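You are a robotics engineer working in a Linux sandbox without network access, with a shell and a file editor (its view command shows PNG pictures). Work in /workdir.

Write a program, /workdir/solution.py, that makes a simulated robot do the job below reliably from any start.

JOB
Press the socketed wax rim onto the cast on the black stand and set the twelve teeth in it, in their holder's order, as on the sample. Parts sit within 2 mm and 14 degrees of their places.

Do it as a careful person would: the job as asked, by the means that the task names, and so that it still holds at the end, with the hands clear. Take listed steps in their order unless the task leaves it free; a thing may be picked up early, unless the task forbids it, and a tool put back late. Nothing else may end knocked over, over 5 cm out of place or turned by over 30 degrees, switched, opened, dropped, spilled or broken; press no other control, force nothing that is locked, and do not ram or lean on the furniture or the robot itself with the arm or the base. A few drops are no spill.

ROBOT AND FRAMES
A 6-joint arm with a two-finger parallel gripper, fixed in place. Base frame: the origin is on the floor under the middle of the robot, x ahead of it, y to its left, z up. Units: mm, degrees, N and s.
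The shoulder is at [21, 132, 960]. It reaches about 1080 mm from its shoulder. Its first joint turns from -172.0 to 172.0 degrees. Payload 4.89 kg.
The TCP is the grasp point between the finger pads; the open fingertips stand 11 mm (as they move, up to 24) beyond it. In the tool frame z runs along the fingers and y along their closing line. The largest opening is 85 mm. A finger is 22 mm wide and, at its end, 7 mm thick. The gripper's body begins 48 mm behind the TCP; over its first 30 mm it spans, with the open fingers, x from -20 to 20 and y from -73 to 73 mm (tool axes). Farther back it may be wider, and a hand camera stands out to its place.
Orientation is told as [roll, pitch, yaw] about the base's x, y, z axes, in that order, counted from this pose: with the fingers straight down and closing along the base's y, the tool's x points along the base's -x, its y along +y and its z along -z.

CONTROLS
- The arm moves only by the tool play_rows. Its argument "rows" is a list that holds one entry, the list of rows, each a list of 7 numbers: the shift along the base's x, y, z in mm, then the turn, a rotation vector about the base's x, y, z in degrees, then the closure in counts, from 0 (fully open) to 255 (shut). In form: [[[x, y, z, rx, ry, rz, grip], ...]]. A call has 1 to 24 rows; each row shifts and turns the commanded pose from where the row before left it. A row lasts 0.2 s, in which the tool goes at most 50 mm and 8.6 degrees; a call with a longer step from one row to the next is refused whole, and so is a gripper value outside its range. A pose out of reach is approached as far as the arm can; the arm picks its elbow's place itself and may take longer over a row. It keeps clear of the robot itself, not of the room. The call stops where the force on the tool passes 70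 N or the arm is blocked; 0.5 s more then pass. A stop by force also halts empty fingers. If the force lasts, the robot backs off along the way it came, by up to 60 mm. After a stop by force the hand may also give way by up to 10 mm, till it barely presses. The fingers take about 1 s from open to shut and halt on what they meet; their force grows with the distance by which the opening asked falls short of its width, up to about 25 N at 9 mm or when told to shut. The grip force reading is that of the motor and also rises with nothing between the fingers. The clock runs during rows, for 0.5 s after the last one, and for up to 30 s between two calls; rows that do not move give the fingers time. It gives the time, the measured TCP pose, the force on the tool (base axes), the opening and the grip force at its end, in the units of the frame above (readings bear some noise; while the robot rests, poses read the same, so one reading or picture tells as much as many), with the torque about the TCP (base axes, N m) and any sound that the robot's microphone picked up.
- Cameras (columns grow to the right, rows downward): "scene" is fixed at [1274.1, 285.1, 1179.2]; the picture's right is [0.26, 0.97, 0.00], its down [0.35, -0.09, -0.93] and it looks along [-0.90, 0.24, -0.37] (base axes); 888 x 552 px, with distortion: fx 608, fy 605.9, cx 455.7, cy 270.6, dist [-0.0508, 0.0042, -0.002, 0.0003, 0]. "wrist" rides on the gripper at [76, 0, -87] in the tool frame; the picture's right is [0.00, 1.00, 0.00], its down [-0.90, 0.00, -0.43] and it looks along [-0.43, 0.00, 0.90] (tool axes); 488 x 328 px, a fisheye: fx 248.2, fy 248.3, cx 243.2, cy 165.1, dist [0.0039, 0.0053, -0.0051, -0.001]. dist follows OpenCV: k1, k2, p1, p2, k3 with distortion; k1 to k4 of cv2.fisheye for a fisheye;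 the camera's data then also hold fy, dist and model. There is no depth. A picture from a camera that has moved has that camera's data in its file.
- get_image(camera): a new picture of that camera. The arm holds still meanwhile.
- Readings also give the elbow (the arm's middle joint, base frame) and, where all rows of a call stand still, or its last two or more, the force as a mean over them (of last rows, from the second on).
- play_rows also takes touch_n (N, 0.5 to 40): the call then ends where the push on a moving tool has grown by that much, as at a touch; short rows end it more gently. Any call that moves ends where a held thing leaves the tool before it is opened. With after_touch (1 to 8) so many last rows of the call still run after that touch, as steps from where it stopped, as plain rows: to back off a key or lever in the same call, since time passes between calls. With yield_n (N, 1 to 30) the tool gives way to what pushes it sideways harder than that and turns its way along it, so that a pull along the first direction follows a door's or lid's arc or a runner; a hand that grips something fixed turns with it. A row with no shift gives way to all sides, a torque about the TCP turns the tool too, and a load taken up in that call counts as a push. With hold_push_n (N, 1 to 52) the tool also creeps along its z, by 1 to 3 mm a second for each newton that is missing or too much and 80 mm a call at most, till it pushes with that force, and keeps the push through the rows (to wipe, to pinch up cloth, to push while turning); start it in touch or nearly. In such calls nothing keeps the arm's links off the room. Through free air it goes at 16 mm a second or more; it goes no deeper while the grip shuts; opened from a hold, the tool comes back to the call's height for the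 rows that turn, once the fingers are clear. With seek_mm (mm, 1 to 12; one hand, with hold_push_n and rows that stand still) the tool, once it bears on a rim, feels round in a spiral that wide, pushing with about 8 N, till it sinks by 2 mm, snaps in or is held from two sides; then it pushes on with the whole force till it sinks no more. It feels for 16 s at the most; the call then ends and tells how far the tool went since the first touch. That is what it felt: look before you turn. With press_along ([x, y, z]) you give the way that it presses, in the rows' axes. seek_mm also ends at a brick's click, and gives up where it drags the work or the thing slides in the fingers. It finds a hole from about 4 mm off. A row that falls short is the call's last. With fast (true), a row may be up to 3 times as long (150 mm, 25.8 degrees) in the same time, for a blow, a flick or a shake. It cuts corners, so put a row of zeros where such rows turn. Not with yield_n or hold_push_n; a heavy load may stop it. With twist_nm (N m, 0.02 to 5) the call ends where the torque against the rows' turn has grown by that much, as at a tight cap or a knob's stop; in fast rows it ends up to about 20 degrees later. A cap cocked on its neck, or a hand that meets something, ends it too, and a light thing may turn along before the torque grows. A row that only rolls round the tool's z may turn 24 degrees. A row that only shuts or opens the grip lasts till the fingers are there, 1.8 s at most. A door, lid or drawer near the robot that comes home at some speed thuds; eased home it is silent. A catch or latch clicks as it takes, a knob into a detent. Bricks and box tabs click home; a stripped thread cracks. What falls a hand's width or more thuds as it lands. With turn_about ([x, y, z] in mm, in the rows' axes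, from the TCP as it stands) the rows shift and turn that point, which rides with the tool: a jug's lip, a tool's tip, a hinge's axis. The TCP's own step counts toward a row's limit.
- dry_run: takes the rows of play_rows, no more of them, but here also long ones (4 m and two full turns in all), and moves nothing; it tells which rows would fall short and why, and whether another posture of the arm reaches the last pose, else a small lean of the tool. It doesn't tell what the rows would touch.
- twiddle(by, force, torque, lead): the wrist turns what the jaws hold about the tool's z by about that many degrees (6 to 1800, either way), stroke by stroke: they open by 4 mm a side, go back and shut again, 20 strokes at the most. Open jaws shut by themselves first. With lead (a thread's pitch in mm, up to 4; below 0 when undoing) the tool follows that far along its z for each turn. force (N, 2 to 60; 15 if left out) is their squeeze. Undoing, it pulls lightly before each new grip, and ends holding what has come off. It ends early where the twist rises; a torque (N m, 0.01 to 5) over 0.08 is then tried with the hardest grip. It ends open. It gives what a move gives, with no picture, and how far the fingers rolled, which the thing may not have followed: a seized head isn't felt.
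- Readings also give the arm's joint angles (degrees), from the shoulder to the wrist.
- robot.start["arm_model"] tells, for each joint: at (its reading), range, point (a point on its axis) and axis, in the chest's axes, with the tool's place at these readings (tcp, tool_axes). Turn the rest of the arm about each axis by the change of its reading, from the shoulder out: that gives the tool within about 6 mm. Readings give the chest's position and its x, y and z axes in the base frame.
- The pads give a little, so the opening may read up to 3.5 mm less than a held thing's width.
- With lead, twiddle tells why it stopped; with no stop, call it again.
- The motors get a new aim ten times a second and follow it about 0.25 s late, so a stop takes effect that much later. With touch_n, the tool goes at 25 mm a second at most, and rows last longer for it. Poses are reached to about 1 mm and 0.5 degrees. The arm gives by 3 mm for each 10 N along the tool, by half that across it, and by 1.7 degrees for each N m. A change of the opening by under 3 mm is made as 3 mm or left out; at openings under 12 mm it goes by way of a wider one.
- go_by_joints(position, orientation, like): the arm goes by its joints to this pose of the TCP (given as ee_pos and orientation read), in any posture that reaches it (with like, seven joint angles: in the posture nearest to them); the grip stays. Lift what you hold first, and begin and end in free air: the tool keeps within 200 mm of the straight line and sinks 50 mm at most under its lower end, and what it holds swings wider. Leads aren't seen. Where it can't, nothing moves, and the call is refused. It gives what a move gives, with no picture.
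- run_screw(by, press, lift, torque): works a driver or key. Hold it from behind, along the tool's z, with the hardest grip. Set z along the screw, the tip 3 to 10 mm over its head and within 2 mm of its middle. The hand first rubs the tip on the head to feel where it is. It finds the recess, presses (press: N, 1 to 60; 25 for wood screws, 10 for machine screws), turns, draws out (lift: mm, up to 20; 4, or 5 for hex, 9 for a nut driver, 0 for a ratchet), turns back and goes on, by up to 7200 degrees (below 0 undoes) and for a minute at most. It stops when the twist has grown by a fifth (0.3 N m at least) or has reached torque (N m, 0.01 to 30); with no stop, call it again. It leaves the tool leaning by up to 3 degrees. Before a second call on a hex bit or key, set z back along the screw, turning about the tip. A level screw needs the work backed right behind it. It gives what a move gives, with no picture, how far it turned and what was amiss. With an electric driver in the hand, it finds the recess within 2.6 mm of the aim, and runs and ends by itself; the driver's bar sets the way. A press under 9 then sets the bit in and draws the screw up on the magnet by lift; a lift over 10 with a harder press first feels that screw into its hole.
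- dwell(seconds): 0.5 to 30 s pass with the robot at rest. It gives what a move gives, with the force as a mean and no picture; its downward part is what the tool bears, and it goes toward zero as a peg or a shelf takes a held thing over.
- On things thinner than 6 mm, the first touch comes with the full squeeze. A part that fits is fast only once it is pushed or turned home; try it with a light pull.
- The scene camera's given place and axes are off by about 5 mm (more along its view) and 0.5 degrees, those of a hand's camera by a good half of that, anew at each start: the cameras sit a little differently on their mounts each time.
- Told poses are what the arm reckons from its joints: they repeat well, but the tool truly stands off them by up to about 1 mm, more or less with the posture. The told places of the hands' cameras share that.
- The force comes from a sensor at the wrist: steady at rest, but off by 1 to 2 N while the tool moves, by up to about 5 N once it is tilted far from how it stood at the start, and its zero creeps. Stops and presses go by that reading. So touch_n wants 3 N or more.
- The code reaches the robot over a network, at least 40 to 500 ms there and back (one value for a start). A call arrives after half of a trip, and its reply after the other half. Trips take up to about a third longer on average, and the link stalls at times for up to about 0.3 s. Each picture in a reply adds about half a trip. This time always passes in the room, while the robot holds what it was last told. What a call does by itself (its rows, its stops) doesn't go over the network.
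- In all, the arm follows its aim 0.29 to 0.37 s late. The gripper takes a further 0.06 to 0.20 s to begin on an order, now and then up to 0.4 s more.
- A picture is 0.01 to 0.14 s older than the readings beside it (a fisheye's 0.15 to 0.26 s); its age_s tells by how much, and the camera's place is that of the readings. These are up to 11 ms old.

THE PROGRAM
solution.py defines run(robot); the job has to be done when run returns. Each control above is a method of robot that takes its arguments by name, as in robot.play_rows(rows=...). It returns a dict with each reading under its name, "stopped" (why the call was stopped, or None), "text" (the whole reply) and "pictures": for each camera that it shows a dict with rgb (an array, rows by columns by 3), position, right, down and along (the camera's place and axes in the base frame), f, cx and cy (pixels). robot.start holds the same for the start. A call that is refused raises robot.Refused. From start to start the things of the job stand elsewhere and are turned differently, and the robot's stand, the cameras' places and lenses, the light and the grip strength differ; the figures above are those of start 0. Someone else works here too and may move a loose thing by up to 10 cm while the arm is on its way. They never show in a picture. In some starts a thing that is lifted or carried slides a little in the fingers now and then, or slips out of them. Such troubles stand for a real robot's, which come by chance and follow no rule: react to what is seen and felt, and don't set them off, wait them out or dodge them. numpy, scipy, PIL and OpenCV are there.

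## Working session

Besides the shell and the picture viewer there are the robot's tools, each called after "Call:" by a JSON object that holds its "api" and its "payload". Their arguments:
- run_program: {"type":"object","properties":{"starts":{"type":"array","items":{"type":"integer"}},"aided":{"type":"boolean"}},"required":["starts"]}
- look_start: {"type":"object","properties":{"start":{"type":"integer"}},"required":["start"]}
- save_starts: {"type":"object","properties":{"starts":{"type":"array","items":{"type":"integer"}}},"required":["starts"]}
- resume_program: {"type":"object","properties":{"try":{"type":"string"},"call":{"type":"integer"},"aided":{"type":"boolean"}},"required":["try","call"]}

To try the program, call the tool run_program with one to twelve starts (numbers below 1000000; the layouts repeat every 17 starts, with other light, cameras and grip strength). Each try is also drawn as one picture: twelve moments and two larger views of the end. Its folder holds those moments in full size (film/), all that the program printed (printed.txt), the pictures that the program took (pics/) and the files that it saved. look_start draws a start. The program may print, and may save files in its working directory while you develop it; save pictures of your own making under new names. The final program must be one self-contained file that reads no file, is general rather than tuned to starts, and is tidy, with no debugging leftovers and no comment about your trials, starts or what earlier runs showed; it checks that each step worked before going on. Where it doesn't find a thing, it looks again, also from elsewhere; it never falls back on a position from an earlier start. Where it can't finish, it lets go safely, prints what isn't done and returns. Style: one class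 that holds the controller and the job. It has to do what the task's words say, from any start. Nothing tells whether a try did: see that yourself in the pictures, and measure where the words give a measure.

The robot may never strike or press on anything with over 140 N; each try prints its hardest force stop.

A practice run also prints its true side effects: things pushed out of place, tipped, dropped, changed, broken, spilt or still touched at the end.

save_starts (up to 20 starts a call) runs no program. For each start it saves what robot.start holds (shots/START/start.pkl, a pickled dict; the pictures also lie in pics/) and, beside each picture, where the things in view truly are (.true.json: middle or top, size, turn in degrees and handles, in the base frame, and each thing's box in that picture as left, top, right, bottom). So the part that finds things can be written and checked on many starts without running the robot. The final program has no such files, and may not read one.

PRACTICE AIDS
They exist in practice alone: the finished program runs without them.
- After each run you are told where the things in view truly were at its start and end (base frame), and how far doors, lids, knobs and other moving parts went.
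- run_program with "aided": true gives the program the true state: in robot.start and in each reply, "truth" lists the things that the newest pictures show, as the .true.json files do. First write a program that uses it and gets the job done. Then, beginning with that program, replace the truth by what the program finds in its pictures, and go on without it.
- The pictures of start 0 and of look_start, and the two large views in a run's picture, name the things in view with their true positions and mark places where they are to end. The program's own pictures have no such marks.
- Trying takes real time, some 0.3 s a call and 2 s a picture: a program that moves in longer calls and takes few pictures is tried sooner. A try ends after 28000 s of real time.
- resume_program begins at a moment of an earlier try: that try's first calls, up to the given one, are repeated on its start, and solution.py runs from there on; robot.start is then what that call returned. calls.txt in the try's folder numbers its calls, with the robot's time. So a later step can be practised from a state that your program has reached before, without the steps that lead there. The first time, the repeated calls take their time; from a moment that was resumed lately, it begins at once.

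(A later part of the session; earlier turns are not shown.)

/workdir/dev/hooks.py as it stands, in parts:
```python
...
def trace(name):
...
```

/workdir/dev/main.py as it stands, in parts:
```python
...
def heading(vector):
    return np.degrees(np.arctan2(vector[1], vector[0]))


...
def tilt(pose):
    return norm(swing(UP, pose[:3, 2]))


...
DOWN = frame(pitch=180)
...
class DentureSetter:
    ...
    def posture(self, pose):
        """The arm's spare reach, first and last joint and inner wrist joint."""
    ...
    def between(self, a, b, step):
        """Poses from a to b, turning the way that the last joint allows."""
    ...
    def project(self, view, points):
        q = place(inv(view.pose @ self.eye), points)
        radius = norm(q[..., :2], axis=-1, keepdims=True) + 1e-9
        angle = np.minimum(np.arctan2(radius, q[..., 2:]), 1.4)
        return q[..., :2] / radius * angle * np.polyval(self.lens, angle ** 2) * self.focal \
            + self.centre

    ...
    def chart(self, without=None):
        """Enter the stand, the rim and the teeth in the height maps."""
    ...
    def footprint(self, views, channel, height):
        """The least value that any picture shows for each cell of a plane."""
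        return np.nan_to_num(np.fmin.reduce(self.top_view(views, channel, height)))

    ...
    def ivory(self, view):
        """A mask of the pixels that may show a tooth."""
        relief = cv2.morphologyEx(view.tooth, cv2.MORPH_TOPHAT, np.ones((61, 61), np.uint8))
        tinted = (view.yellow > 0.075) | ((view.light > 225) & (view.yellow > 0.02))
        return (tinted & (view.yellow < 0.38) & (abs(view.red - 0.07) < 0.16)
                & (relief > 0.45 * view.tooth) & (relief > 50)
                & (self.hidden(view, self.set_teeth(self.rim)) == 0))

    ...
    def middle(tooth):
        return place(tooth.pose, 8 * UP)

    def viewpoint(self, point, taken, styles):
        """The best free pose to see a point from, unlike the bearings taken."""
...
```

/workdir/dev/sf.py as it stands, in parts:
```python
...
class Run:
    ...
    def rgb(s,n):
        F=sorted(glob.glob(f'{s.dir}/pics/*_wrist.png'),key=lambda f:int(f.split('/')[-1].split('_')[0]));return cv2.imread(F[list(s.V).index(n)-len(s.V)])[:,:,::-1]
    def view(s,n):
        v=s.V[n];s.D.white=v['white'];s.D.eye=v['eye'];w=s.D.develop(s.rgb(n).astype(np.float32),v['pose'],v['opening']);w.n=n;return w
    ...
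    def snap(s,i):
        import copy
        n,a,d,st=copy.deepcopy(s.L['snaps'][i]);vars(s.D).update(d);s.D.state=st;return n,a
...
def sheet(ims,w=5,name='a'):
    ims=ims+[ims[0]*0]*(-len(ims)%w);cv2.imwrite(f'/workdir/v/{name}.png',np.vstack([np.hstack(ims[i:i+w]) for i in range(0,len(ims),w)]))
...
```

Call:
{"api": "run_program", "payload": {"starts": [9,10,11,12,13,14,15,16], "aided": true}}

```text
start 9: the program ran to its end; ended at 337 s after 159 calls; force stops 0; side effects: none; picture: runs/018_start9/film.png
truly, at the start (base frame, mm): cast stand middle [668.0, 333.0, 809.0], turned -139.0 degrees; large cheek tooth middle [636.0, 488.0, 787.0], turned 1.0 degrees; small cheek tooth middle [516.0, 462.0, 787.0], turned 53.0 degrees; small cheek tooth middle [775.0, 274.0, 787.0], turned -54.0 degrees; pointed tooth middle [652.0, 546.0, 788.0], turned 128.0 degrees; narrow front tooth middle [739.0, 299.0, 783.0], turned -18.0 degrees; wide front tooth middle [603.0, 416.0, 788.0], turned -5.0 degrees; wide front tooth middle [645.0, 418.0, 788.0], turned -60.0 degrees; narrow front tooth middle [873.0, 246.0, 787.0], turned -36.0 degrees; pointed tooth middle [919.0, 259.0, 788.0], turned -73.0 degrees; small cheek tooth middle [659.0, 215.0, 787.0], turned -83.0 degrees; small cheek tooth middle [867.0, 316.0, 787.0], turned 5.0 degrees; large cheek tooth middle [725.0, 250.0, 787.0], turned 45.0 degrees; socketed wax rim middle [571.0, 477.0, 788.0], turned -44.0 degrees
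truly, at the end (base frame, mm): cast stand middle [668.0, 333.0, 809.0], turned -139.0 degrees; large cheek tooth middle [636.0, 488.0, 787.0], turned 1.0 degrees; small cheek tooth middle [516.0, 462.0, 787.0], turned 53.0 degrees; small cheek tooth middle [775.0, 274.0, 787.0], turned -54.0 degrees; pointed tooth middle [652.0, 546.0, 788.0], turned 128.0 degrees; narrow front tooth middle [739.0, 299.0, 783.0], turned -18.0 degrees; wide front tooth middle [603.0, 416.0, 788.0], turned -5.0 degrees; wide front tooth middle [645.0, 418.0, 788.0], turned -60.0 degrees; narrow front tooth middle [873.0, 246.0, 787.0], turned -36.0 degrees; pointed tooth middle [919.0, 259.0, 788.0], turned -73.0 degrees; small cheek tooth middle [659.0, 215.0, 787.0], turned -83.0 degrees; small cheek tooth middle [867.0, 316.0, 787.0], turned 5.0 degrees; large cheek tooth middle [725.0, 250.0, 787.0], turned 45.0 degrees; socketed wax rim middle [666.0, 335.0, 838.0], turned -139.0 degrees; tooth holder middle [757.0, 375.0, 786.0], turned -45.0 degrees; sample denture middle [781.0, 187.0, 803.0], turned -49.0 degrees
truly, parts that move: kitchen scale tare button slides from 0 (shut) to 2 (open) mm: -0 at the start, -0 to -0 on the way, -0 at the end
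Not done: tooth 16, tooth 15, tooth 14, tooth 13, tooth 12, tooth 11, tooth 21, tooth 22, tooth 23, tooth 24, tooth 25, tooth 26
calls 159 clock 337.1 cpu 11

start 10: the program ran to its end; ended at 189 s after 109 calls; force stops 0; side effects: none; picture: runs/018_start10/film.png
truly, at the start (base frame, mm): cast stand middle [562.0, 481.0, 809.0], turned -40.0 degrees; large cheek tooth middle [565.0, 374.0, 787.0], turned 72.0 degrees; small cheek tooth middle [595.0, 566.0, 784.0], turned 11.0 degrees; small cheek tooth middle [582.0, 601.0, 795.0], turned 121.0 degrees; pointed tooth middle [481.0, 597.0, 788.0], turned -123.0 degrees; narrow front tooth middle [635.0, 513.0, 783.0], turned 76.0 degrees; wide front tooth middle [686.0, 490.0, 796.0], turned -35.0 degrees; wide front tooth middle [636.0, 441.0, 783.0], turned 66.0 degrees; narrow front tooth middle [495.0, 514.0, 787.0], turned 2.0 degrees; pointed tooth middle [613.0, 537.0, 783.0], turned 65.0 degrees; small cheek tooth middle [613.0, 644.0, 787.0], turned 110.0 degrees; small cheek tooth middle [435.0, 611.0, 787.0], turned -156.0 degrees; large cheek tooth middle [439.0, 515.0, 787.0], turned 151.0 degrees; socketed wax rim middle [426.0, 694.0, 788.0], turned -57.0 degrees; sample denture middle [675.0, 364.0, 803.0], turned -49.0 degrees
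truly, at the end (base frame, mm): cast stand middle [526.0, 446.0, 809.0], turned -40.0 degrees; large cheek tooth middle [565.0, 374.0, 787.0], turned 72.0 degrees; small cheek tooth middle [595.0, 566.0, 784.0], turned 11.0 degrees; small cheek tooth middle [582.0, 601.0, 795.0], turned 121.0 degrees; pointed tooth middle [481.0, 597.0, 788.0], turned -123.0 degrees; narrow front tooth middle [635.0, 513.0, 783.0], turned 76.0 degrees; wide front tooth middle [686.0, 490.0, 796.0], turned -35.0 degrees; wide front tooth middle [636.0, 441.0, 783.0], turned 66.0 degrees; narrow front tooth middle [495.0, 514.0, 787.0], turned 2.0 degrees; pointed tooth middle [613.0, 537.0, 783.0], turned 65.0 degrees; small cheek tooth middle [613.0, 644.0, 787.0], turned 110.0 degrees; small cheek tooth middle [435.0, 611.0, 787.0], turned -156.0 degrees; large cheek tooth middle [439.0, 515.0, 787.0], turned 151.0 degrees; socketed wax rim middle [426.0, 694.0, 788.0], turned -57.0 degrees; tooth holder middle [678.0, 524.0, 786.0], turned -45.0 degrees; sample denture middle [675.0, 364.0, 803.0], turned -49.0 degrees
truly, parts that move: kitchen scale tare button slides from 0 (shut) to 2 (open) mm: -0 at the start, -0 to -0 on the way, -0 at the end
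Trouble: the cast could not be measured.
Trouble: the cast could not be measured.
Trouble: the cast could not be measured.
Trouble: the cast could not be measured.
Not done: the rim, tooth 16, tooth 15, tooth 14, tooth 13, tooth 12, tooth 11, tooth 21, tooth 22, tooth 23, tooth 24, tooth 25, tooth 26
calls 109 clock 188.5 cpu 7

start 11: the program ran to its end; ended at 405 s after 199 calls; force stops 0; side effects: none; picture: runs/018_start11/film.png
truly, at the start (base frame, mm): cast stand middle [599.0, 313.0, 809.0], turned 129.0 degrees; large cheek tooth middle [688.0, 430.0, 787.0], turned -71.0 degrees; small cheek tooth middle [627.0, 240.0, 787.0], turned -131.0 degrees; small cheek tooth middle [536.0, 227.0, 787.0], turned -55.0 degrees; pointed tooth middle [549.0, 465.0, 788.0], turned 0.0 degrees; narrow front tooth middle [679.0, 299.0, 783.0], turned -125.0 degrees; wide front tooth middle [739.0, 281.0, 788.0], turned 88.0 degrees; wide front tooth middle [720.0, 248.0, 788.0], turned -175.0 degrees; narrow front tooth middle [805.0, 200.0, 787.0], turned -125.0 degrees; pointed tooth middle [659.0, 274.0, 788.0], turned 44.0 degrees; small cheek tooth middle [677.0, 336.0, 787.0], turned -62.0 degrees; small cheek tooth middle [484.0, 449.0, 787.0], turned -96.0 degrees; large cheek tooth middle [699.0, 224.0, 787.0], turned 153.0 degrees; socketed wax rim middle [501.0, 378.0, 788.0], turned 26.0 degrees; tall snuffing thimble middle [665.0, 509.0, 797.0], turned -45.0 degrees; hot rim plate middle [639.0, 591.0, 789.0], turned -42.0 degrees
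truly, at the end (base frame, mm): cast stand middle [599.0, 313.0, 809.0], turned 129.0 degrees; large cheek tooth middle [688.0, 430.0, 787.0], turned -71.0 degrees; small cheek tooth middle [627.0, 240.0, 787.0], turned -131.0 degrees; small cheek tooth middle [536.0, 227.0, 787.0], turned -55.0 degrees; pointed tooth middle [549.0, 465.0, 788.0], turned 0.0 degrees; narrow front tooth middle [691.0, 250.0, 783.0], turned -134.0 degrees; wide front tooth middle [739.0, 281.0, 788.0], turned 88.0 degrees; wide front tooth middle [720.0, 248.0, 788.0], turned -175.0 degrees; narrow front tooth middle [805.0, 200.0, 787.0], turned -125.0 degrees; pointed tooth middle [659.0, 274.0, 788.0], turned 44.0 degrees; small cheek tooth middle [677.0, 336.0, 787.0], turned -62.0 degrees; small cheek tooth middle [484.0, 449.0, 787.0], turned -96.0 degrees; large cheek tooth middle [699.0, 224.0, 787.0], turned 153.0 degrees; socketed wax rim middle [601.0, 315.0, 838.0], turned 128.0 degrees; tooth holder middle [721.0, 339.0, 786.0], turned -45.0 degrees; sample denture middle [746.0, 152.0, 803.0], turned -49.0 degrees
truly, parts that move: kitchen scale tare button slides from 0 (shut) to 2 (open) mm: -0 at the start, -0 to -0 on the way, -0 at the end
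Not done: tooth 16, tooth 15, tooth 14, tooth 13, tooth 12, tooth 11, tooth 21, tooth 22, tooth 23, tooth 24, tooth 25, tooth 26
calls 199 clock 405.2 cpu 11

start 12: the program ran to its end; ended at 367 s after 158 calls; force stops 0; side effects: none; picture: runs/018_start12/film.png
truly, at the start (base frame, mm): cast stand middle [480.0, 408.0, 809.0], turned -42.0 degrees; large cheek tooth middle [340.0, 460.0, 787.0], turned 122.0 degrees; small cheek tooth middle [412.0, 375.0, 787.0], turned -155.0 degrees; small cheek tooth middle [360.0, 534.0, 787.0], turned 157.0 degrees; pointed tooth middle [388.0, 655.0, 788.0], turned 153.0 degrees; narrow front tooth middle [530.0, 373.0, 783.0], turned -118.0 degrees; wide front tooth middle [319.0, 488.0, 788.0], turned -21.0 degrees; wide front tooth middle [377.0, 606.0, 788.0], turned -105.0 degrees; narrow front tooth middle [343.0, 586.0, 787.0], turned -175.0 degrees; pointed tooth middle [459.0, 652.0, 788.0], turned 57.0 degrees; small cheek tooth middle [479.0, 311.0, 787.0], turned -94.0 degrees; small cheek tooth middle [566.0, 428.0, 787.0], turned 118.0 degrees; large cheek tooth middle [453.0, 517.0, 787.0], turned 75.0 degrees; socketed wax rim middle [395.0, 484.0, 788.0], turned -47.0 degrees
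truly, at the end (base frame, mm): cast stand middle [480.0, 408.0, 809.0], turned -42.0 degrees; large cheek tooth middle [340.0, 460.0, 787.0], turned 122.0 degrees; small cheek tooth middle [412.0, 375.0, 787.0], turned -155.0 degrees; small cheek tooth middle [360.0, 534.0, 787.0], turned 157.0 degrees; pointed tooth middle [388.0, 655.0, 788.0], turned 153.0 degrees; narrow front tooth middle [530.0, 373.0, 783.0], turned -118.0 degrees; wide front tooth middle [319.0, 488.0, 788.0], turned -21.0 degrees; wide front tooth middle [377.0, 606.0, 788.0], turned -105.0 degrees; narrow front tooth middle [343.0, 586.0, 787.0], turned -175.0 degrees; pointed tooth middle [459.0, 652.0, 788.0], turned 57.0 degrees; small cheek tooth middle [479.0, 311.0, 787.0], turned -94.0 degrees; small cheek tooth middle [566.0, 428.0, 787.0], turned 118.0 degrees; large cheek tooth middle [453.0, 517.0, 787.0], turned 75.0 degrees; socketed wax rim middle [478.0, 407.0, 838.0], turned -42.0 degrees; tooth holder middle [580.0, 481.0, 786.0], turned -45.0 degrees; sample denture middle [605.0, 293.0, 803.0], turned -49.0 degrees
truly, parts that move: kitchen scale tare button slides from 0 (shut) to 2 (open) mm: -0 at the start, -0 to -0 on the way, -0 at the end
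Not done: tooth 16, tooth 15, tooth 14, tooth 13, tooth 12, tooth 11, tooth 21, tooth 22, tooth 23, tooth 24, tooth 25, tooth 26
calls 158 clock 366.8 cpu 11

start 13: the program ran to its end; ended at 325 s after 154 calls; force stops 0; side effects: none; picture: runs/018_start13/film.png
truly, at the start (base frame, mm): cast stand middle [636.0, 235.0, 809.0], turned -7.0 degrees; large cheek tooth middle [474.0, 442.0, 787.0], turned 143.0 degrees; small cheek tooth middle [822.0, 194.0, 787.0], turned 138.0 degrees; small cheek tooth middle [525.0, 295.0, 787.0], turned -140.0 degrees; pointed tooth middle [559.0, 438.0, 788.0], turned -31.0 degrees; narrow front tooth middle [778.0, 235.0, 783.0], turned 140.0 degrees; wide front tooth middle [791.0, 328.0, 788.0], turned 123.0 degrees; wide front tooth middle [735.0, 249.0, 788.0], turned 32.0 degrees; pointed tooth middle [449.0, 412.0, 788.0], turned -116.0 degrees; small cheek tooth middle [626.0, 474.0, 787.0], turned 4.0 degrees; small cheek tooth middle [677.0, 319.0, 787.0], turned -134.0 degrees; large cheek tooth middle [592.0, 348.0, 787.0], turned -58.0 degrees; socketed wax rim middle [529.0, 376.0, 788.0], turned 44.0 degrees
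truly, at the end (base frame, mm): cast stand middle [636.0, 235.0, 809.0], turned -7.0 degrees; large cheek tooth middle [474.0, 442.0, 787.0], turned 143.0 degrees; small cheek tooth middle [822.0, 194.0, 787.0], turned 138.0 degrees; small cheek tooth middle [525.0, 295.0, 787.0], turned -140.0 degrees; pointed tooth middle [559.0, 438.0, 788.0], turned -31.0 degrees; narrow front tooth middle [778.0, 235.0, 783.0], turned 140.0 degrees; wide front tooth middle [791.0, 328.0, 788.0], turned 123.0 degrees; wide front tooth middle [735.0, 249.0, 788.0], turned 32.0 degrees; pointed tooth middle [449.0, 412.0, 788.0], turned -116.0 degrees; small cheek tooth middle [626.0, 474.0, 787.0], turned 4.0 degrees; small cheek tooth middle [677.0, 319.0, 787.0], turned -134.0 degrees; large cheek tooth middle [592.0, 348.0, 787.0], turned -58.0 degrees; socketed wax rim middle [636.0, 233.0, 838.0], turned -6.0 degrees; tooth holder middle [721.0, 340.0, 786.0], turned -45.0 degrees; sample denture middle [746.0, 152.0, 803.0], turned -49.0 degrees; sponge middle [781.0, 428.0, 796.0]
truly, parts that move: kitchen scale tare button slides from 0 (shut) to 2 (open) mm: -0 at the start, -0 to -0 on the way, -0 at the end; curing box door turns from 0 (shut) to 115 (open) degrees: 0 at the start, 0 to 0 on the way, 0 at the end
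Not done: tooth 16, tooth 15, tooth 14, tooth 13, tooth 12, tooth 11, tooth 21, tooth 22, tooth 23, tooth 24, tooth 25, tooth 26
calls 154 clock 325.0 cpu 10

start 14: the program ran to its end; ended at 389 s after 190 calls; force stops 0; side effects: none; picture: runs/018_start14/film.png
truly, at the start (base frame, mm): cast stand middle [588.0, 363.0, 809.0], turned 69.0 degrees; large cheek tooth middle [524.0, 428.0, 787.0], turned -3.0 degrees; small cheek tooth middle [632.0, 484.0, 795.0], turned -59.0 degrees; small cheek tooth middle [478.0, 425.0, 787.0], turned 35.0 degrees; pointed tooth middle [584.0, 565.0, 788.0], turned 89.0 degrees; narrow front tooth middle [792.0, 324.0, 783.0], turned 32.0 degrees; wide front tooth middle [586.0, 516.0, 796.0], turned 145.0 degrees; wide front tooth middle [807.0, 334.0, 783.0], turned -92.0 degrees; narrow front tooth middle [705.0, 360.0, 787.0], turned 129.0 degrees; pointed tooth middle [625.0, 273.0, 788.0], turned 31.0 degrees; small cheek tooth middle [557.0, 494.0, 787.0], turned 88.0 degrees; small cheek tooth middle [797.0, 307.0, 787.0], turned 9.0 degrees; large cheek tooth middle [545.0, 460.0, 787.0], turned -130.0 degrees; socketed wax rim middle [446.0, 492.0, 788.0], turned 40.0 degrees; sample denture middle [711.0, 258.0, 803.0], turned -49.0 degrees; tooth holder middle [686.0, 446.0, 786.0], turned -45.0 degrees
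truly, at the end (base frame, mm): cast stand middle [588.0, 363.0, 809.0], turned 69.0 degrees; large cheek tooth middle [524.0, 428.0, 787.0], turned -3.0 degrees; small cheek tooth middle [632.0, 484.0, 795.0], turned -59.0 degrees; small cheek tooth middle [478.0, 425.0, 787.0], turned 35.0 degrees; pointed tooth middle [584.0, 565.0, 788.0], turned 89.0 degrees; narrow front tooth middle [792.0, 324.0, 783.0], turned 32.0 degrees; wide front tooth middle [586.0, 516.0, 796.0], turned 145.0 degrees; wide front tooth middle [807.0, 334.0, 783.0], turned -92.0 degrees; narrow front tooth middle [705.0, 360.0, 787.0], turned 129.0 degrees; pointed tooth middle [625.0, 273.0, 788.0], turned 31.0 degrees; small cheek tooth middle [557.0, 494.0, 787.0], turned 88.0 degrees; small cheek tooth middle [797.0, 307.0, 787.0], turned 9.0 degrees; large cheek tooth middle [545.0, 460.0, 787.0], turned -130.0 degrees; socketed wax rim middle [591.0, 362.0, 838.0], turned 71.0 degrees; tooth holder middle [686.0, 446.0, 786.0], turned -45.0 degrees; sample denture middle [711.0, 258.0, 803.0], turned -49.0 degrees
truly, parts that move: kitchen scale tare button slides from 0 (shut) to 2 (open) mm: -0 at the start, -0 to -0 on the way, -0 at the end
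Trouble: the rim could not be measured.
Not done: tooth 16, tooth 15, tooth 14, tooth 13, tooth 12, tooth 11, tooth 21, tooth 22, tooth 23, tooth 24, tooth 25, tooth 26
calls 190 clock 388.8 cpu 14

start 15: the program ran to its end; ended at 338 s after 156 calls; force stops 0; side effects: none; picture: runs/018_start15/film.png
truly, at the start (base frame, mm): cast stand middle [485.0, 494.0, 809.0], turned 43.0 degrees; large cheek tooth middle [532.0, 346.0, 787.0], turned -142.0 degrees; small cheek tooth middle [495.0, 707.0, 787.0], turned 113.0 degrees; small cheek tooth middle [517.0, 419.0, 787.0], turned 128.0 degrees; pointed tooth middle [499.0, 388.0, 788.0], turned -116.0 degrees; narrow front tooth middle [737.0, 341.0, 783.0], turned 68.0 degrees; wide front tooth middle [786.0, 393.0, 788.0], turned -61.0 degrees; wide front tooth middle [533.0, 438.0, 788.0], turned -113.0 degrees; narrow front tooth middle [723.0, 387.0, 787.0], turned 162.0 degrees; pointed tooth middle [441.0, 596.0, 788.0], turned 68.0 degrees; small cheek tooth middle [441.0, 656.0, 787.0], turned -94.0 degrees; small cheek tooth middle [587.0, 413.0, 787.0], turned 56.0 degrees; large cheek tooth middle [564.0, 469.0, 787.0], turned -135.0 degrees; socketed wax rim middle [347.0, 579.0, 788.0], turned 179.0 degrees; tooth holder middle [615.0, 516.0, 786.0], turned -45.0 degrees; tall snuffing thimble middle [559.0, 686.0, 797.0], turned -45.0 degrees
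truly, at the end (base frame, mm): cast stand middle [485.0, 494.0, 809.0], turned 43.0 degrees; large cheek tooth middle [532.0, 346.0, 787.0], turned -142.0 degrees; small cheek tooth middle [495.0, 707.0, 787.0], turned 113.0 degrees; small cheek tooth middle [517.0, 419.0, 787.0], turned 128.0 degrees; pointed tooth middle [499.0, 388.0, 788.0], turned -116.0 degrees; narrow front tooth middle [737.0, 341.0, 783.0], turned 68.0 degrees; wide front tooth middle [786.0, 393.0, 788.0], turned -61.0 degrees; wide front tooth middle [533.0, 438.0, 788.0], turned -113.0 degrees; narrow front tooth middle [723.0, 387.0, 787.0], turned 162.0 degrees; pointed tooth middle [441.0, 596.0, 788.0], turned 68.0 degrees; small cheek tooth middle [441.0, 656.0, 787.0], turned -94.0 degrees; small cheek tooth middle [587.0, 413.0, 787.0], turned 56.0 degrees; large cheek tooth middle [564.0, 469.0, 787.0], turned -135.0 degrees; socketed wax rim middle [487.0, 492.0, 838.0], turned 41.0 degrees; tooth holder middle [615.0, 516.0, 786.0], turned -45.0 degrees; sample denture middle [640.0, 329.0, 803.0], turned -49.0 degrees
truly, parts that move: kitchen scale tare button slides from 0 (shut) to 2 (open) mm: -0 at the start, -0 to -0 on the way, -0 at the end
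Not done: tooth 16, tooth 15, tooth 14, tooth 13, tooth 12, tooth 11, tooth 21, tooth 22, tooth 23, tooth 24, tooth 25, tooth 26
calls 156 clock 338.3 cpu 10

start 16: the program ran to its end; ended at 372 s after 172 calls; force stops 0; side effects: none; picture: runs/018_start16/film.png
truly, at the start (base frame, mm): cast stand middle [659.0, 385.0, 809.0], turned -42.0 degrees; large cheek tooth middle [526.0, 460.0, 787.0], turned -130.0 degrees; wide front tooth middle [569.0, 630.0, 788.0], turned 43.0 degrees; small cheek tooth middle [515.0, 410.0, 787.0], turned 35.0 degrees; large cheek tooth middle [600.0, 464.0, 787.0], turned -22.0 degrees; socketed wax rim middle [517.0, 561.0, 788.0], turned -81.0 degrees; sample denture middle [746.0, 294.0, 803.0], turned -49.0 degrees
truly, at the end (base frame, mm): cast stand middle [659.0, 385.0, 809.0], turned -42.0 degrees; large cheek tooth middle [526.0, 460.0, 787.0], turned -130.0 degrees; small cheek tooth middle [853.0, 323.0, 787.0], turned 166.0 degrees; small cheek tooth middle [635.0, 480.0, 787.0], turned 155.0 degrees; narrow front tooth middle [591.0, 539.0, 783.0], turned 136.0 degrees; wide front tooth middle [605.0, 516.0, 788.0], turned 179.0 degrees; wide front tooth middle [569.0, 630.0, 788.0], turned 43.0 degrees; narrow front tooth middle [640.0, 290.0, 787.0], turned -125.0 degrees; pointed tooth middle [735.0, 553.0, 784.0], turned -65.0 degrees; small cheek tooth middle [885.0, 381.0, 787.0], turned 79.0 degrees; small cheek tooth middle [515.0, 410.0, 787.0], turned 35.0 degrees; large cheek tooth middle [600.0, 464.0, 787.0], turned -22.0 degrees; socketed wax rim middle [657.0, 383.0, 838.0], turned -42.0 degrees; tooth holder middle [721.0, 481.0, 786.0], turned -45.0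 degrees; sample denture middle [746.0, 294.0, 803.0], turned -49.0 degrees; sponge middle [781.0, 570.0, 796.0]
truly, parts that move: curing box door turns from 0 (shut) to 115 (open) degrees: 0 at the start, 0 to 0 on the way, 0 at the end; top drawer slides from 0 (shut) to 320 (open) mm: 0 at the start, 0 to 0 on the way, 0 at the end; kitchen scale tare button slides from 0 (shut) to 2 (open) mm: -0 at the start, -0 to -0 on the way, -0 at the end; start button slides from 0 (shut) to 3 (open) mm: -0 at the start, -0 to -0 on the way, -0 at the end; tooth box lid turns from 0 (shut) to 170 (open) degrees: -0 at the start, -0 to -0 on the way, -0 at the end; lathe switch turns from 0 (shut) to 44 (open) degrees: -0 at the start, -0 to -0 on the way, -0 at the end; rag wheel turns from 0 (shut) to 360 (open) degrees: 0 at the start, 0 to 0 on the way, 0 at the end; middle drawer slides from 0 (shut) to 320 (open) mm: 0 at the start, 0 to 0 on the way, 0 at the end
Not done: tooth 16, tooth 15, tooth 14, tooth 13, tooth 12, tooth 11, tooth 21, tooth 22, tooth 23, tooth 24, tooth 25, tooth 26
calls 172 clock 372.0 cpu 11
```

```bash
cd /workdir/dev && cat > tr.sh <<'E'
#!/bin/sh
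# troubles with context: tr.sh run [lines] [max]
grep -B${2:-2} -E '!! ' /workdir/runs/$1/trace.txt | grep -vE '^--' | awk '!(/!!/ && prev~/!!/){print} {prev=$0}' | cut -c1-165 | head -${3:-30}
E
chmod +x tr.sh; for r in 017_start2 017_start5 017_start8 018_start10 018_start14; do echo == $r; ./tr.sh $r 1 14; done; cat > t5.py <<'E'
from sf import *
ims=[]
for r,ns in (('017_start5',(0,2,3,4)),('017_start6',(0,2,3,4))):
    R=Run(r);N=list(R.V);print(R.L['bench'][:3,3],heading(R.L['bench'][:3,0]),R.L['views'][9]['white'])
    ims+=[R.rgb(N[i])[:,:,::-1] for i in (0,3,7)]
sheet(ims,3)
E
python t5.py
```

```text
== 017_start2
 157  inspect <None [864.63 448.77 777.1 ] yaw 0.0 tilt 0.0>
 157   !! there is no free place to look from
 209  inspect <None [866.21 449.87 773.48] yaw 0.0 tilt 0.0>
 209   !! there is no free place to look from
== 017_start5
   2 take_stock
  16  !! the cast was not found
  18 take_stock
  32  !! the wax rim was not found
  34 take_stock
  48  !! the wax rim was not found
 126  inspect <None [697.06 416.24 779.98] yaw 0.0 tilt 0.0>
 129   !! the arm did not get to its goal
 249  inspect <None [673.04 742.83 784.75] yaw 0.0 tilt 0.0>
 249   !! there is no free place to look from
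 271   fit#9 <rim [547.18 479.66 845.88] yaw 134.3 tilt 0.0> (v267,v269,v271) misfit 0.82 d [ 1.7   0.7  -4.62] [-0.   0.   0.5] 
 271   !! the rim could not be measured
 293   fit#10 <rim [551.17 477.39 845.14] yaw 164.2 tilt 0.0> (v289,v291,v293) misfit 0.21 d [ 0.06 -0.04 -0.07] [-0.   0.   0.1] 
 293  !! the tooth holder was not found
== 017_start8
 164  inspect <None [703.91 257.97 774.99] yaw 0.0 tilt 0.0>
 164   !! there is no free place to look from
== 018_start10
  28   fit#0 <cast [557.55 474.32 774.58] yaw 143.9 tilt 0.0> (v18,v21,v23,v25,v28) misfit 0.94 d [-3.16  0.02 -6.51] [-0.  -0.  -2.1] [ 81.27  -2.52 -81.5 ]
  28   !! the cast could not be measured
  54   fit#1 <cast [524.68 442.   774.9 ] yaw -39.6 tilt 0.0> (v46,v48,v50,v52,v54) misfit 0.64 d [ 0.19  2.02 -4.29] [ 0.  -0.   0.4] 
  54   !! the cast could not be measured
  80   fit#2 <cast [528.49 442.19 776.1 ] yaw -40.2 tilt 0.0> (v72,v74,v76,v78,v80) misfit 0.68 d [ 5.05  1.55 -2.75] [ 0.  -0.  -0.2] 
  80   !! the cast could not be measured
 106   fit#3 <cast [524.96 442.06 774.87] yaw -39.7 tilt 0.0> (v98,v100,v102,v104,v106) misfit 0.64 d [ 0.03  1.86 -4.53] [ 0.  -0.   0.2] 
 106   !! the cast could not be measured
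== 018_start14
  33   fit#1 <rim [453.73 506.81 795.1 ] yaw 159.6 tilt 0.0> (v29,v31,v33) misfit 0.87 d [1.16 5.47 2.28] [0.  0.  0.6] 
  33   !! the rim could not be measured
[728.95 556.2  779.8 ] -45.012256622314474 [1.05 1.03 0.92]
[797.66 481.46 780.  ] -45.00000000000002 [1.01 1.02 0.98]
```

View /workdir/v/a.png

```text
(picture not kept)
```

```bash
cd /workdir/dev && cat > t5.py <<'E'
from sf import *
ims=[];raw=[]
J=lambda a,k:cv2.resize(cv2.applyColorMap((a*k).clip(0,255).astype(np.uint8),cv2.COLORMAP_JET)[800:330:-1,220:920],(488,328))
for r,a in (('017_start5',1),('017_start5',8),('017_start6',1)):
    R=Run(r);N=list(R.V);V=[R.view(n) for n in N[a:a+7]];D=R.D
    ims+=[J(D.footprint(V,'teal',49),1200),J(D.footprint(V,'red',11),250),R.rgb(N[a+4])[:,:,::-1]]
    print([v.white.round(2) for v in V],[v.pose[:3,3].round() for v in V])
sheet(ims,3)
E
python t5.py; sed -n '/^ 12[3-9]/p' ../runs/017_start5/trace.txt | cut -c1-170
```

```text
[array([1.05, 1.03, 0.92], dtype=float32), array([1.05, 1.03, 0.92], dtype=float32), array([1.05, 1.03, 0.92], dtype=float32), array([1.06, 1.03, 0.91], dtype=float32), array([1.05, 1.03, 0.91], dtype=float32), array([1.06, 1.03, 0.92], dtype=float32), array([1.06, 1.03, 0.92], dtype=float32)] [array([579., 704., 944.]), array([482., 603., 944.]), array([617., 471., 945.]), array([751., 336., 944.]), array([850., 414., 944.]), array([783., 526., 945.]), array([698., 624., 944.])]
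[array([1.05, 1.03, 0.92], dtype=float32), array([1.05, 1.03, 0.92], dtype=float32), array([1.05, 1.03, 0.92], dtype=float32), array([1.06, 1.03, 0.91], dtype=float32), array([1.05, 1.03, 0.91], dtype=float32), array([1.06, 1.03, 0.91], dtype=float32), array([1.06, 1.03, 0.91], dtype=float32)] [array([586., 710., 945.]), array([488., 609., 945.]), array([623., 475., 944.]), array([757., 343., 945.]), array([850., 416., 944.]), array([782., 526., 945.]), array([698., 624., 945.])]
[array([1.  , 1.02, 0.98], dtype=float32), array([1.01, 1.01, 0.98], dtype=float32), array([1.  , 1.02, 0.99], dtype=float32), array([1.02, 1.02, 0.96], dtype=float32), array([1.01, 1.02, 0.98], dtype=float32), array([1.01, 1.01, 0.98], dtype=float32), array([1.01, 1.02, 0.98], dtype=float32)] [array([652., 633., 945.]), array([554., 534., 944.]), array([688., 401., 944.]), array([823., 265., 944.]), array([888., 332., 944.]), array([836., 444., 945.]), array([763., 550., 944.])]
 126   fit#7 <rim [551.27 477.54 845.3 ] yaw 164.1 tilt 0.0> (v112,v115,v117,v119,v122,v124,v126) misfit 0.18 d [ 0.31 -0.13 -0.67] [0.  0.  0.3] [ 81.34   2.52 -91.7 ]
 126 sort_teeth
 126  inspect <None [697.06 416.24 779.98] yaw 0.0 tilt 0.0>
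 129   !! the arm did not get to its goal
 129  !! the arm did not get to its goal
 129 free_hand
 129  let_go
```

View /workdir/v/a.png

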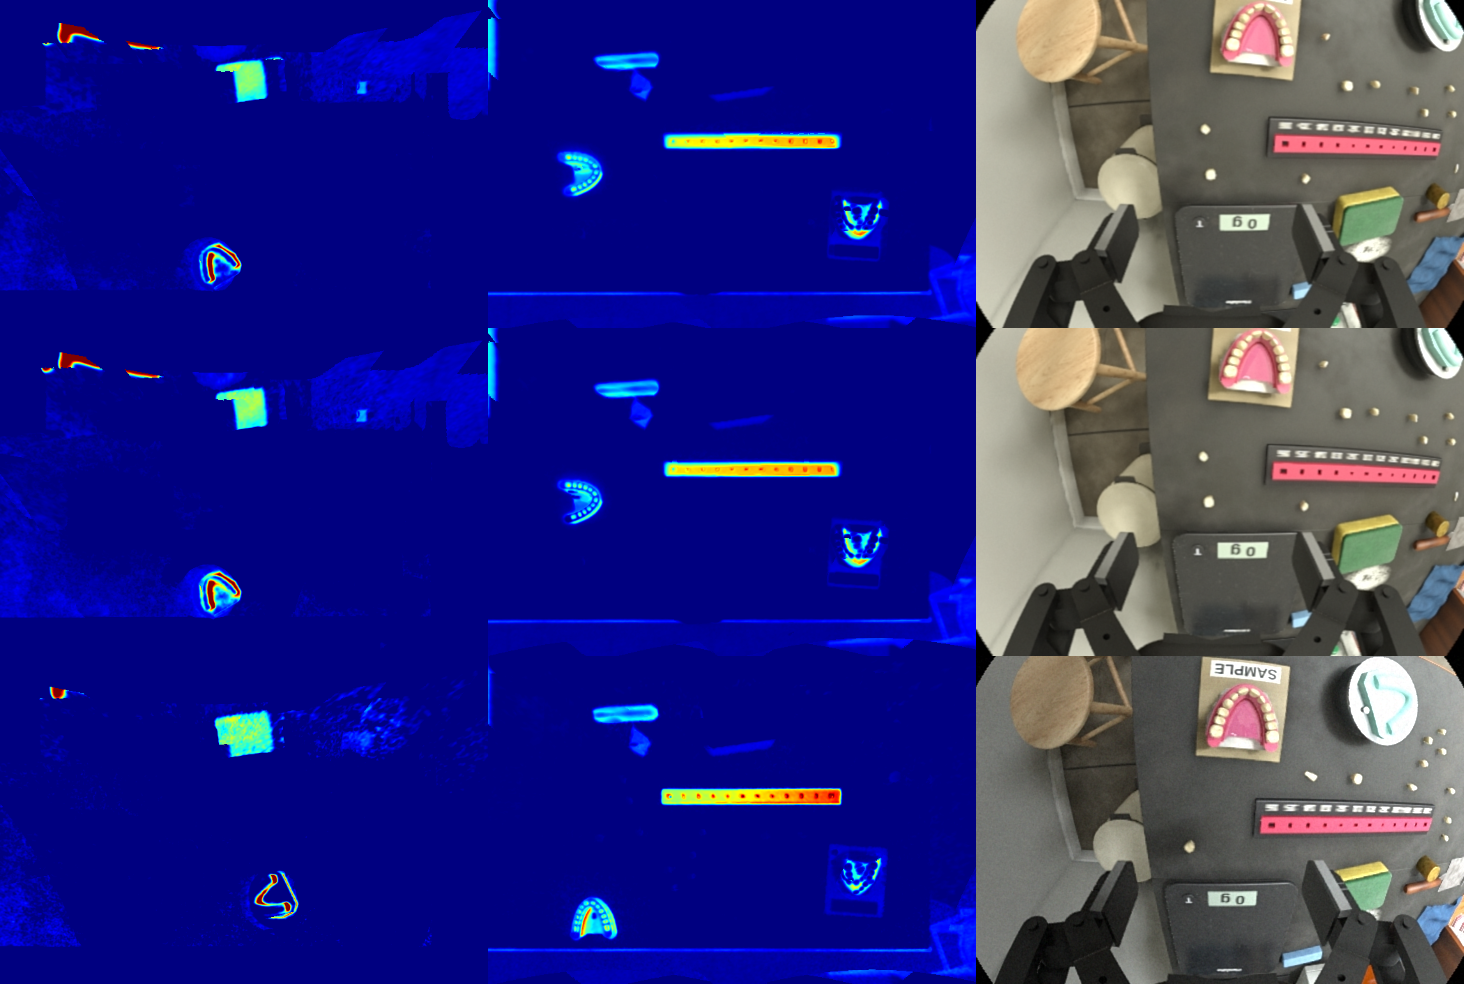

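```bash
cd /workdir/dev && cat > t6.py <<'E'
from sf import *
KN={'large cheek tooth':'molar','small cheek tooth':'premolar','pointed tooth':'canine','narrow front tooth':'narrow incisor','wide front tooth':'wide incisor'}
import re
for s in range(17):
    R=Run(f'01[78]_start{s}');n,a=R.snap(-1);D=R.D
    T={tuple(t['centre']):t for _,ts in R.L['truth'] for t in ts if t['name'] in KN};o=[]
    for c,t in T.items():
        m=[x for x in D.loose if norm(D.middle(x)-c)<5]
        if not m: o.append(('missing',c))
        elif m[0].kind!=KN[t['name']] or abs(tilt(m[0].pose)-t['tilt'])>2.5: o.append((m[0].kind,KN[t['name']],round(tilt(m[0].pose)),t['tilt']))
    tr=open(R.dir+'/trace.txt').read();ms=np.array(re.findall(r'-> \(<.*?m=([\d.]+)>,<.*?m=([\d.]+)>',tr),float).reshape(-1,2)
    sn=re.findall(r"snap'\].*F \[.*?([-\d.]+)\] w",tr)
    print(s,a[0],len(D.loose),o if len(o)<5 else '-', 'worst',ms[:,0].max(initial=0),'gap',np.diff(ms).min(initial=1).round(2),'snap',sn,'lying',[(x.kind,round(tilt(x.pose))) for x in D.loose if tilt(x.pose)>5])
R=Run('017_start2');N=list(R.V);V=[R.view(n) for n in N[1:8]];R.snap(-1);D=R.D;ims=[]
for v in V[3:6]:
    im=R.rgb(v.n)[:,:,::-1].copy();u=D.project(v,np.array([945,298,788.]));im[D.ivory(v)]=(255,0,0);cv2.circle(im,tuple(u.astype(int)),12,(0,255,0));ims.append(im)
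R=Run('017_start8');N=list(R.V);V=[R.view(n) for n in N[1:8]];R.snap(-1);D=R.D
for v in V[4:7]:
    im=R.rgb(v.n)[:,:,::-1].copy();u=D.project(v,np.array([674,477,785.]));im[D.ivory(v)]=(255,0,0);cv2.circle(im,tuple(u.astype(int)),12,(0,255,0));ims.append(im)
sheet(ims,3)
E
python t6.py; grep -A1 -E 'inspect <None \[(94[0-9]|67[0-9])' ../runs/017_start[28]/trace.txt | cut -c1-150 | head
```

```text
0 end 12 [] worst 0.26 gap 0.15 snap ['16.0'] lying [('wide incisor', 95), ('wide incisor', 96)]
1 end 12 [] worst 0.19 gap 0.16 snap ['16.5'] lying [('wide incisor', 95), ('narrow incisor', 101)]
2 end 12 [] worst 0.15 gap 0.17 snap ['15.1'] lying [('narrow incisor', 94)]
3 end 12 [] worst 0.12 gap 0.2 snap ['15.5'] lying [('narrow incisor', 101)]
4 end 12 [] worst 0.18 gap 0.2 snap ['9.6'] lying [('premolar', 80), ('narrow incisor', 100)]
5 take_stock 11 [('missing', (601.0, 726.0, 783.0)), ('missing', (457.0, 636.0, 788.0))] worst 0.15 gap 0.17 snap ['17.6'] lying []
6 take_stock 0 - worst 0.0 gap 1.0 snap [] lying []
7 end 12 [] worst 0.2 gap 0.17 snap ['16.4'] lying [('narrow incisor', 96), ('wide incisor', 95)]
8 end 11 [('missing', (674.0, 477.0, 785.0))] worst 0.2 gap 0.2 snap ['15.6'] lying [('narrow incisor', 96)]
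9 end 12 [] worst 0.31 gap 0.09 snap ['16.9'] lying [('narrow incisor', 89)]
10 take_stock 0 - worst 0.0 gap 1.0 snap [] lying []
11 end 12 [('missing', (679.0, 299.0, 783.0))] worst 0.12 gap 0.17 snap ['15.2'] lying [('narrow incisor', 95)]
12 end 12 [] worst 0.17 gap 0.18 snap ['14.2'] lying [('narrow incisor', 100)]
13 end 12 [] worst 0.14 gap 0.22 snap ['14.5'] lying [('narrow incisor', 96)]
14 end 12 [] worst 0.16 gap 0.19 snap ['16.2'] lying [('narrow incisor', 100), ('wide incisor', 95)]
15 end 12 [] worst 0.17 gap 0.19 snap ['14.5'] lying [('narrow incisor', 96)]
16 end 12 [] worst 0.14 gap 0.1 snap ['16.8'] lying [('narrow incisor', 96), ('canine', 85)]
../runs/017_start2/trace.txt: 109  inspect <None [945.64 298.65 778.07] yaw 0.0 tilt 0.0>
../runs/017_start2/trace.txt- 115   recognise (v111,v113,v115) [945.64 298.65 786.07] {}
```

View /workdir/v/a.png

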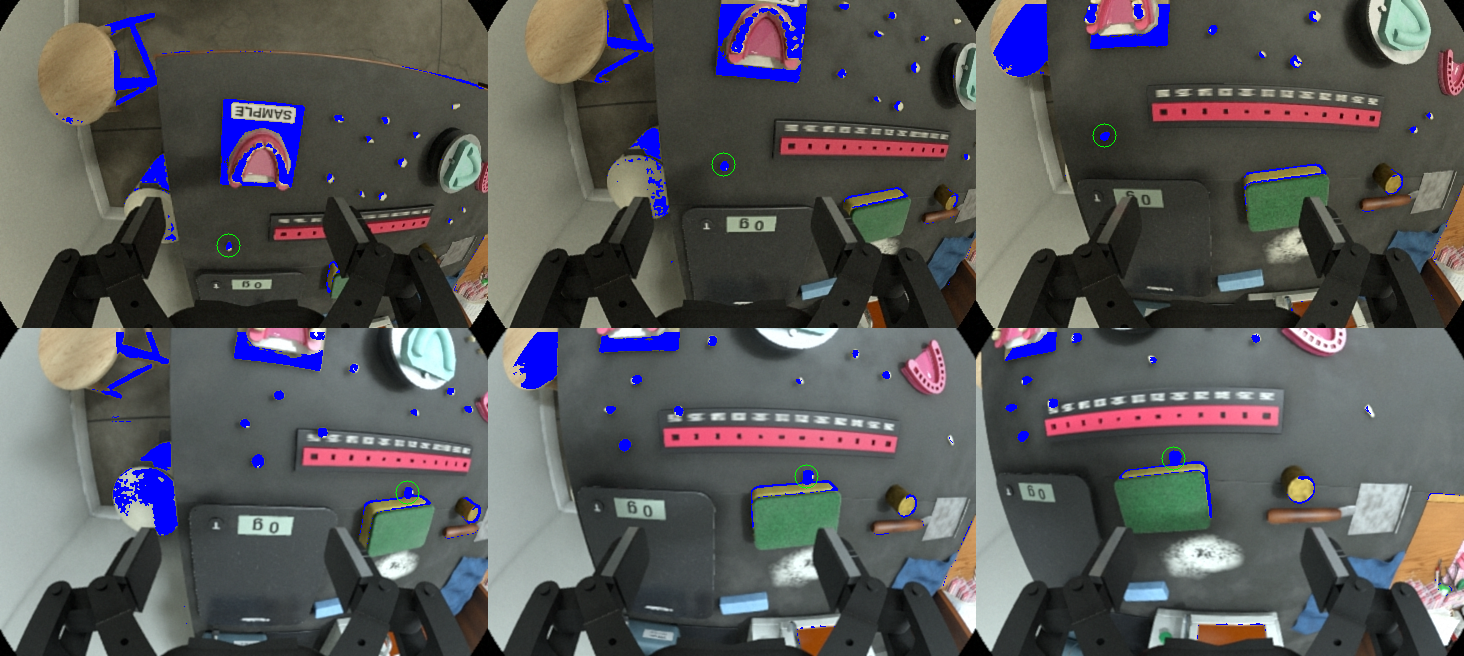

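```bash
cd /workdir/dev && cat > t7.py <<'E'
from sf import *
R=Run('017_start5');i=[k for k,s in enumerate(R.L['snaps']) if s[0]>128][0];n,a=R.snap(i);D=R.D;print(n,D.state['text'][:700])
D.chart();a=R.V[126]['pose'];print(R.L['start']['arm_model']['range'])
D.state=dict(D.state,ee_pos=a[:3,3],orientation=Rotation.from_matrix((a@DOWN)[:3,:3]).as_euler('xyz',degrees=True))
y,b=D.viewpoint(np.array([697,416,788.]),[],((42, 45, 75), (40, 48, 100), (25, 60, 125), (0, 80, 165)));print(y)
for p in D.between(a,b,40)[::3]+[b]: q=D.posture(p);print(p[:3,3],p[:3,2],round(q.spare),round(q.first),round(q.last),q.joint)
E
python t7.py
```

```text
131 clock: 279.4
ee_pos: [729.7, 354.9, 849.1]
orientation: [-0.4, -42.1, -59.8]
ft_force: [-1.0, -2.1, 2.7]
moment: [0.49, 0.02, 0.15]
grip_width: 85.0
finger_force: 0.0
joint angles: [30.0, 49.8, 0.0, 71.7, 121.1, 132.0, 90.2]
elbow: [336.9, 169.1, 1234.0]
joints allow a turn about the tool's z of: [80.0, -260.0]
chest position: [-0.0, 0.0, 959.9]
chest axes: [[1.0, 0.0, 0.0], [0.0, 1.0, 0.0], [0.0, 0.0, 1.0]]
[[-170.0, 170.0], [-95.0, 112.0], [0.0, 0.0], [2.0, 164.0], [-66.0, 273.0], [-170.0, 170.0], [-175.0, 175.0]]Traceback (most recent call last):
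  File "/workdir/dev/t7.py", line 5, in <module>
    y,b=D.viewpoint(np.array([697,416,788.]),[],((42, 45, 75), (40, 48, 100), (25, 60, 125), (0, 80, 165)));print(y)
        ~~~~~~~~~~~^^^^^^^^^^^^^^^^^^^^^^^^^^^^^^^^^^^^^^^^^^^^^^^^^^^^^^^^^^^^^^^^^^^^^^^^^^^^^^^^^^^^^^^^
  File "/workdir/dev/main.py", line 845, in viewpoint
    raise RuntimeError("there is no free place to look from")
RuntimeError: there is no free place to look from
```

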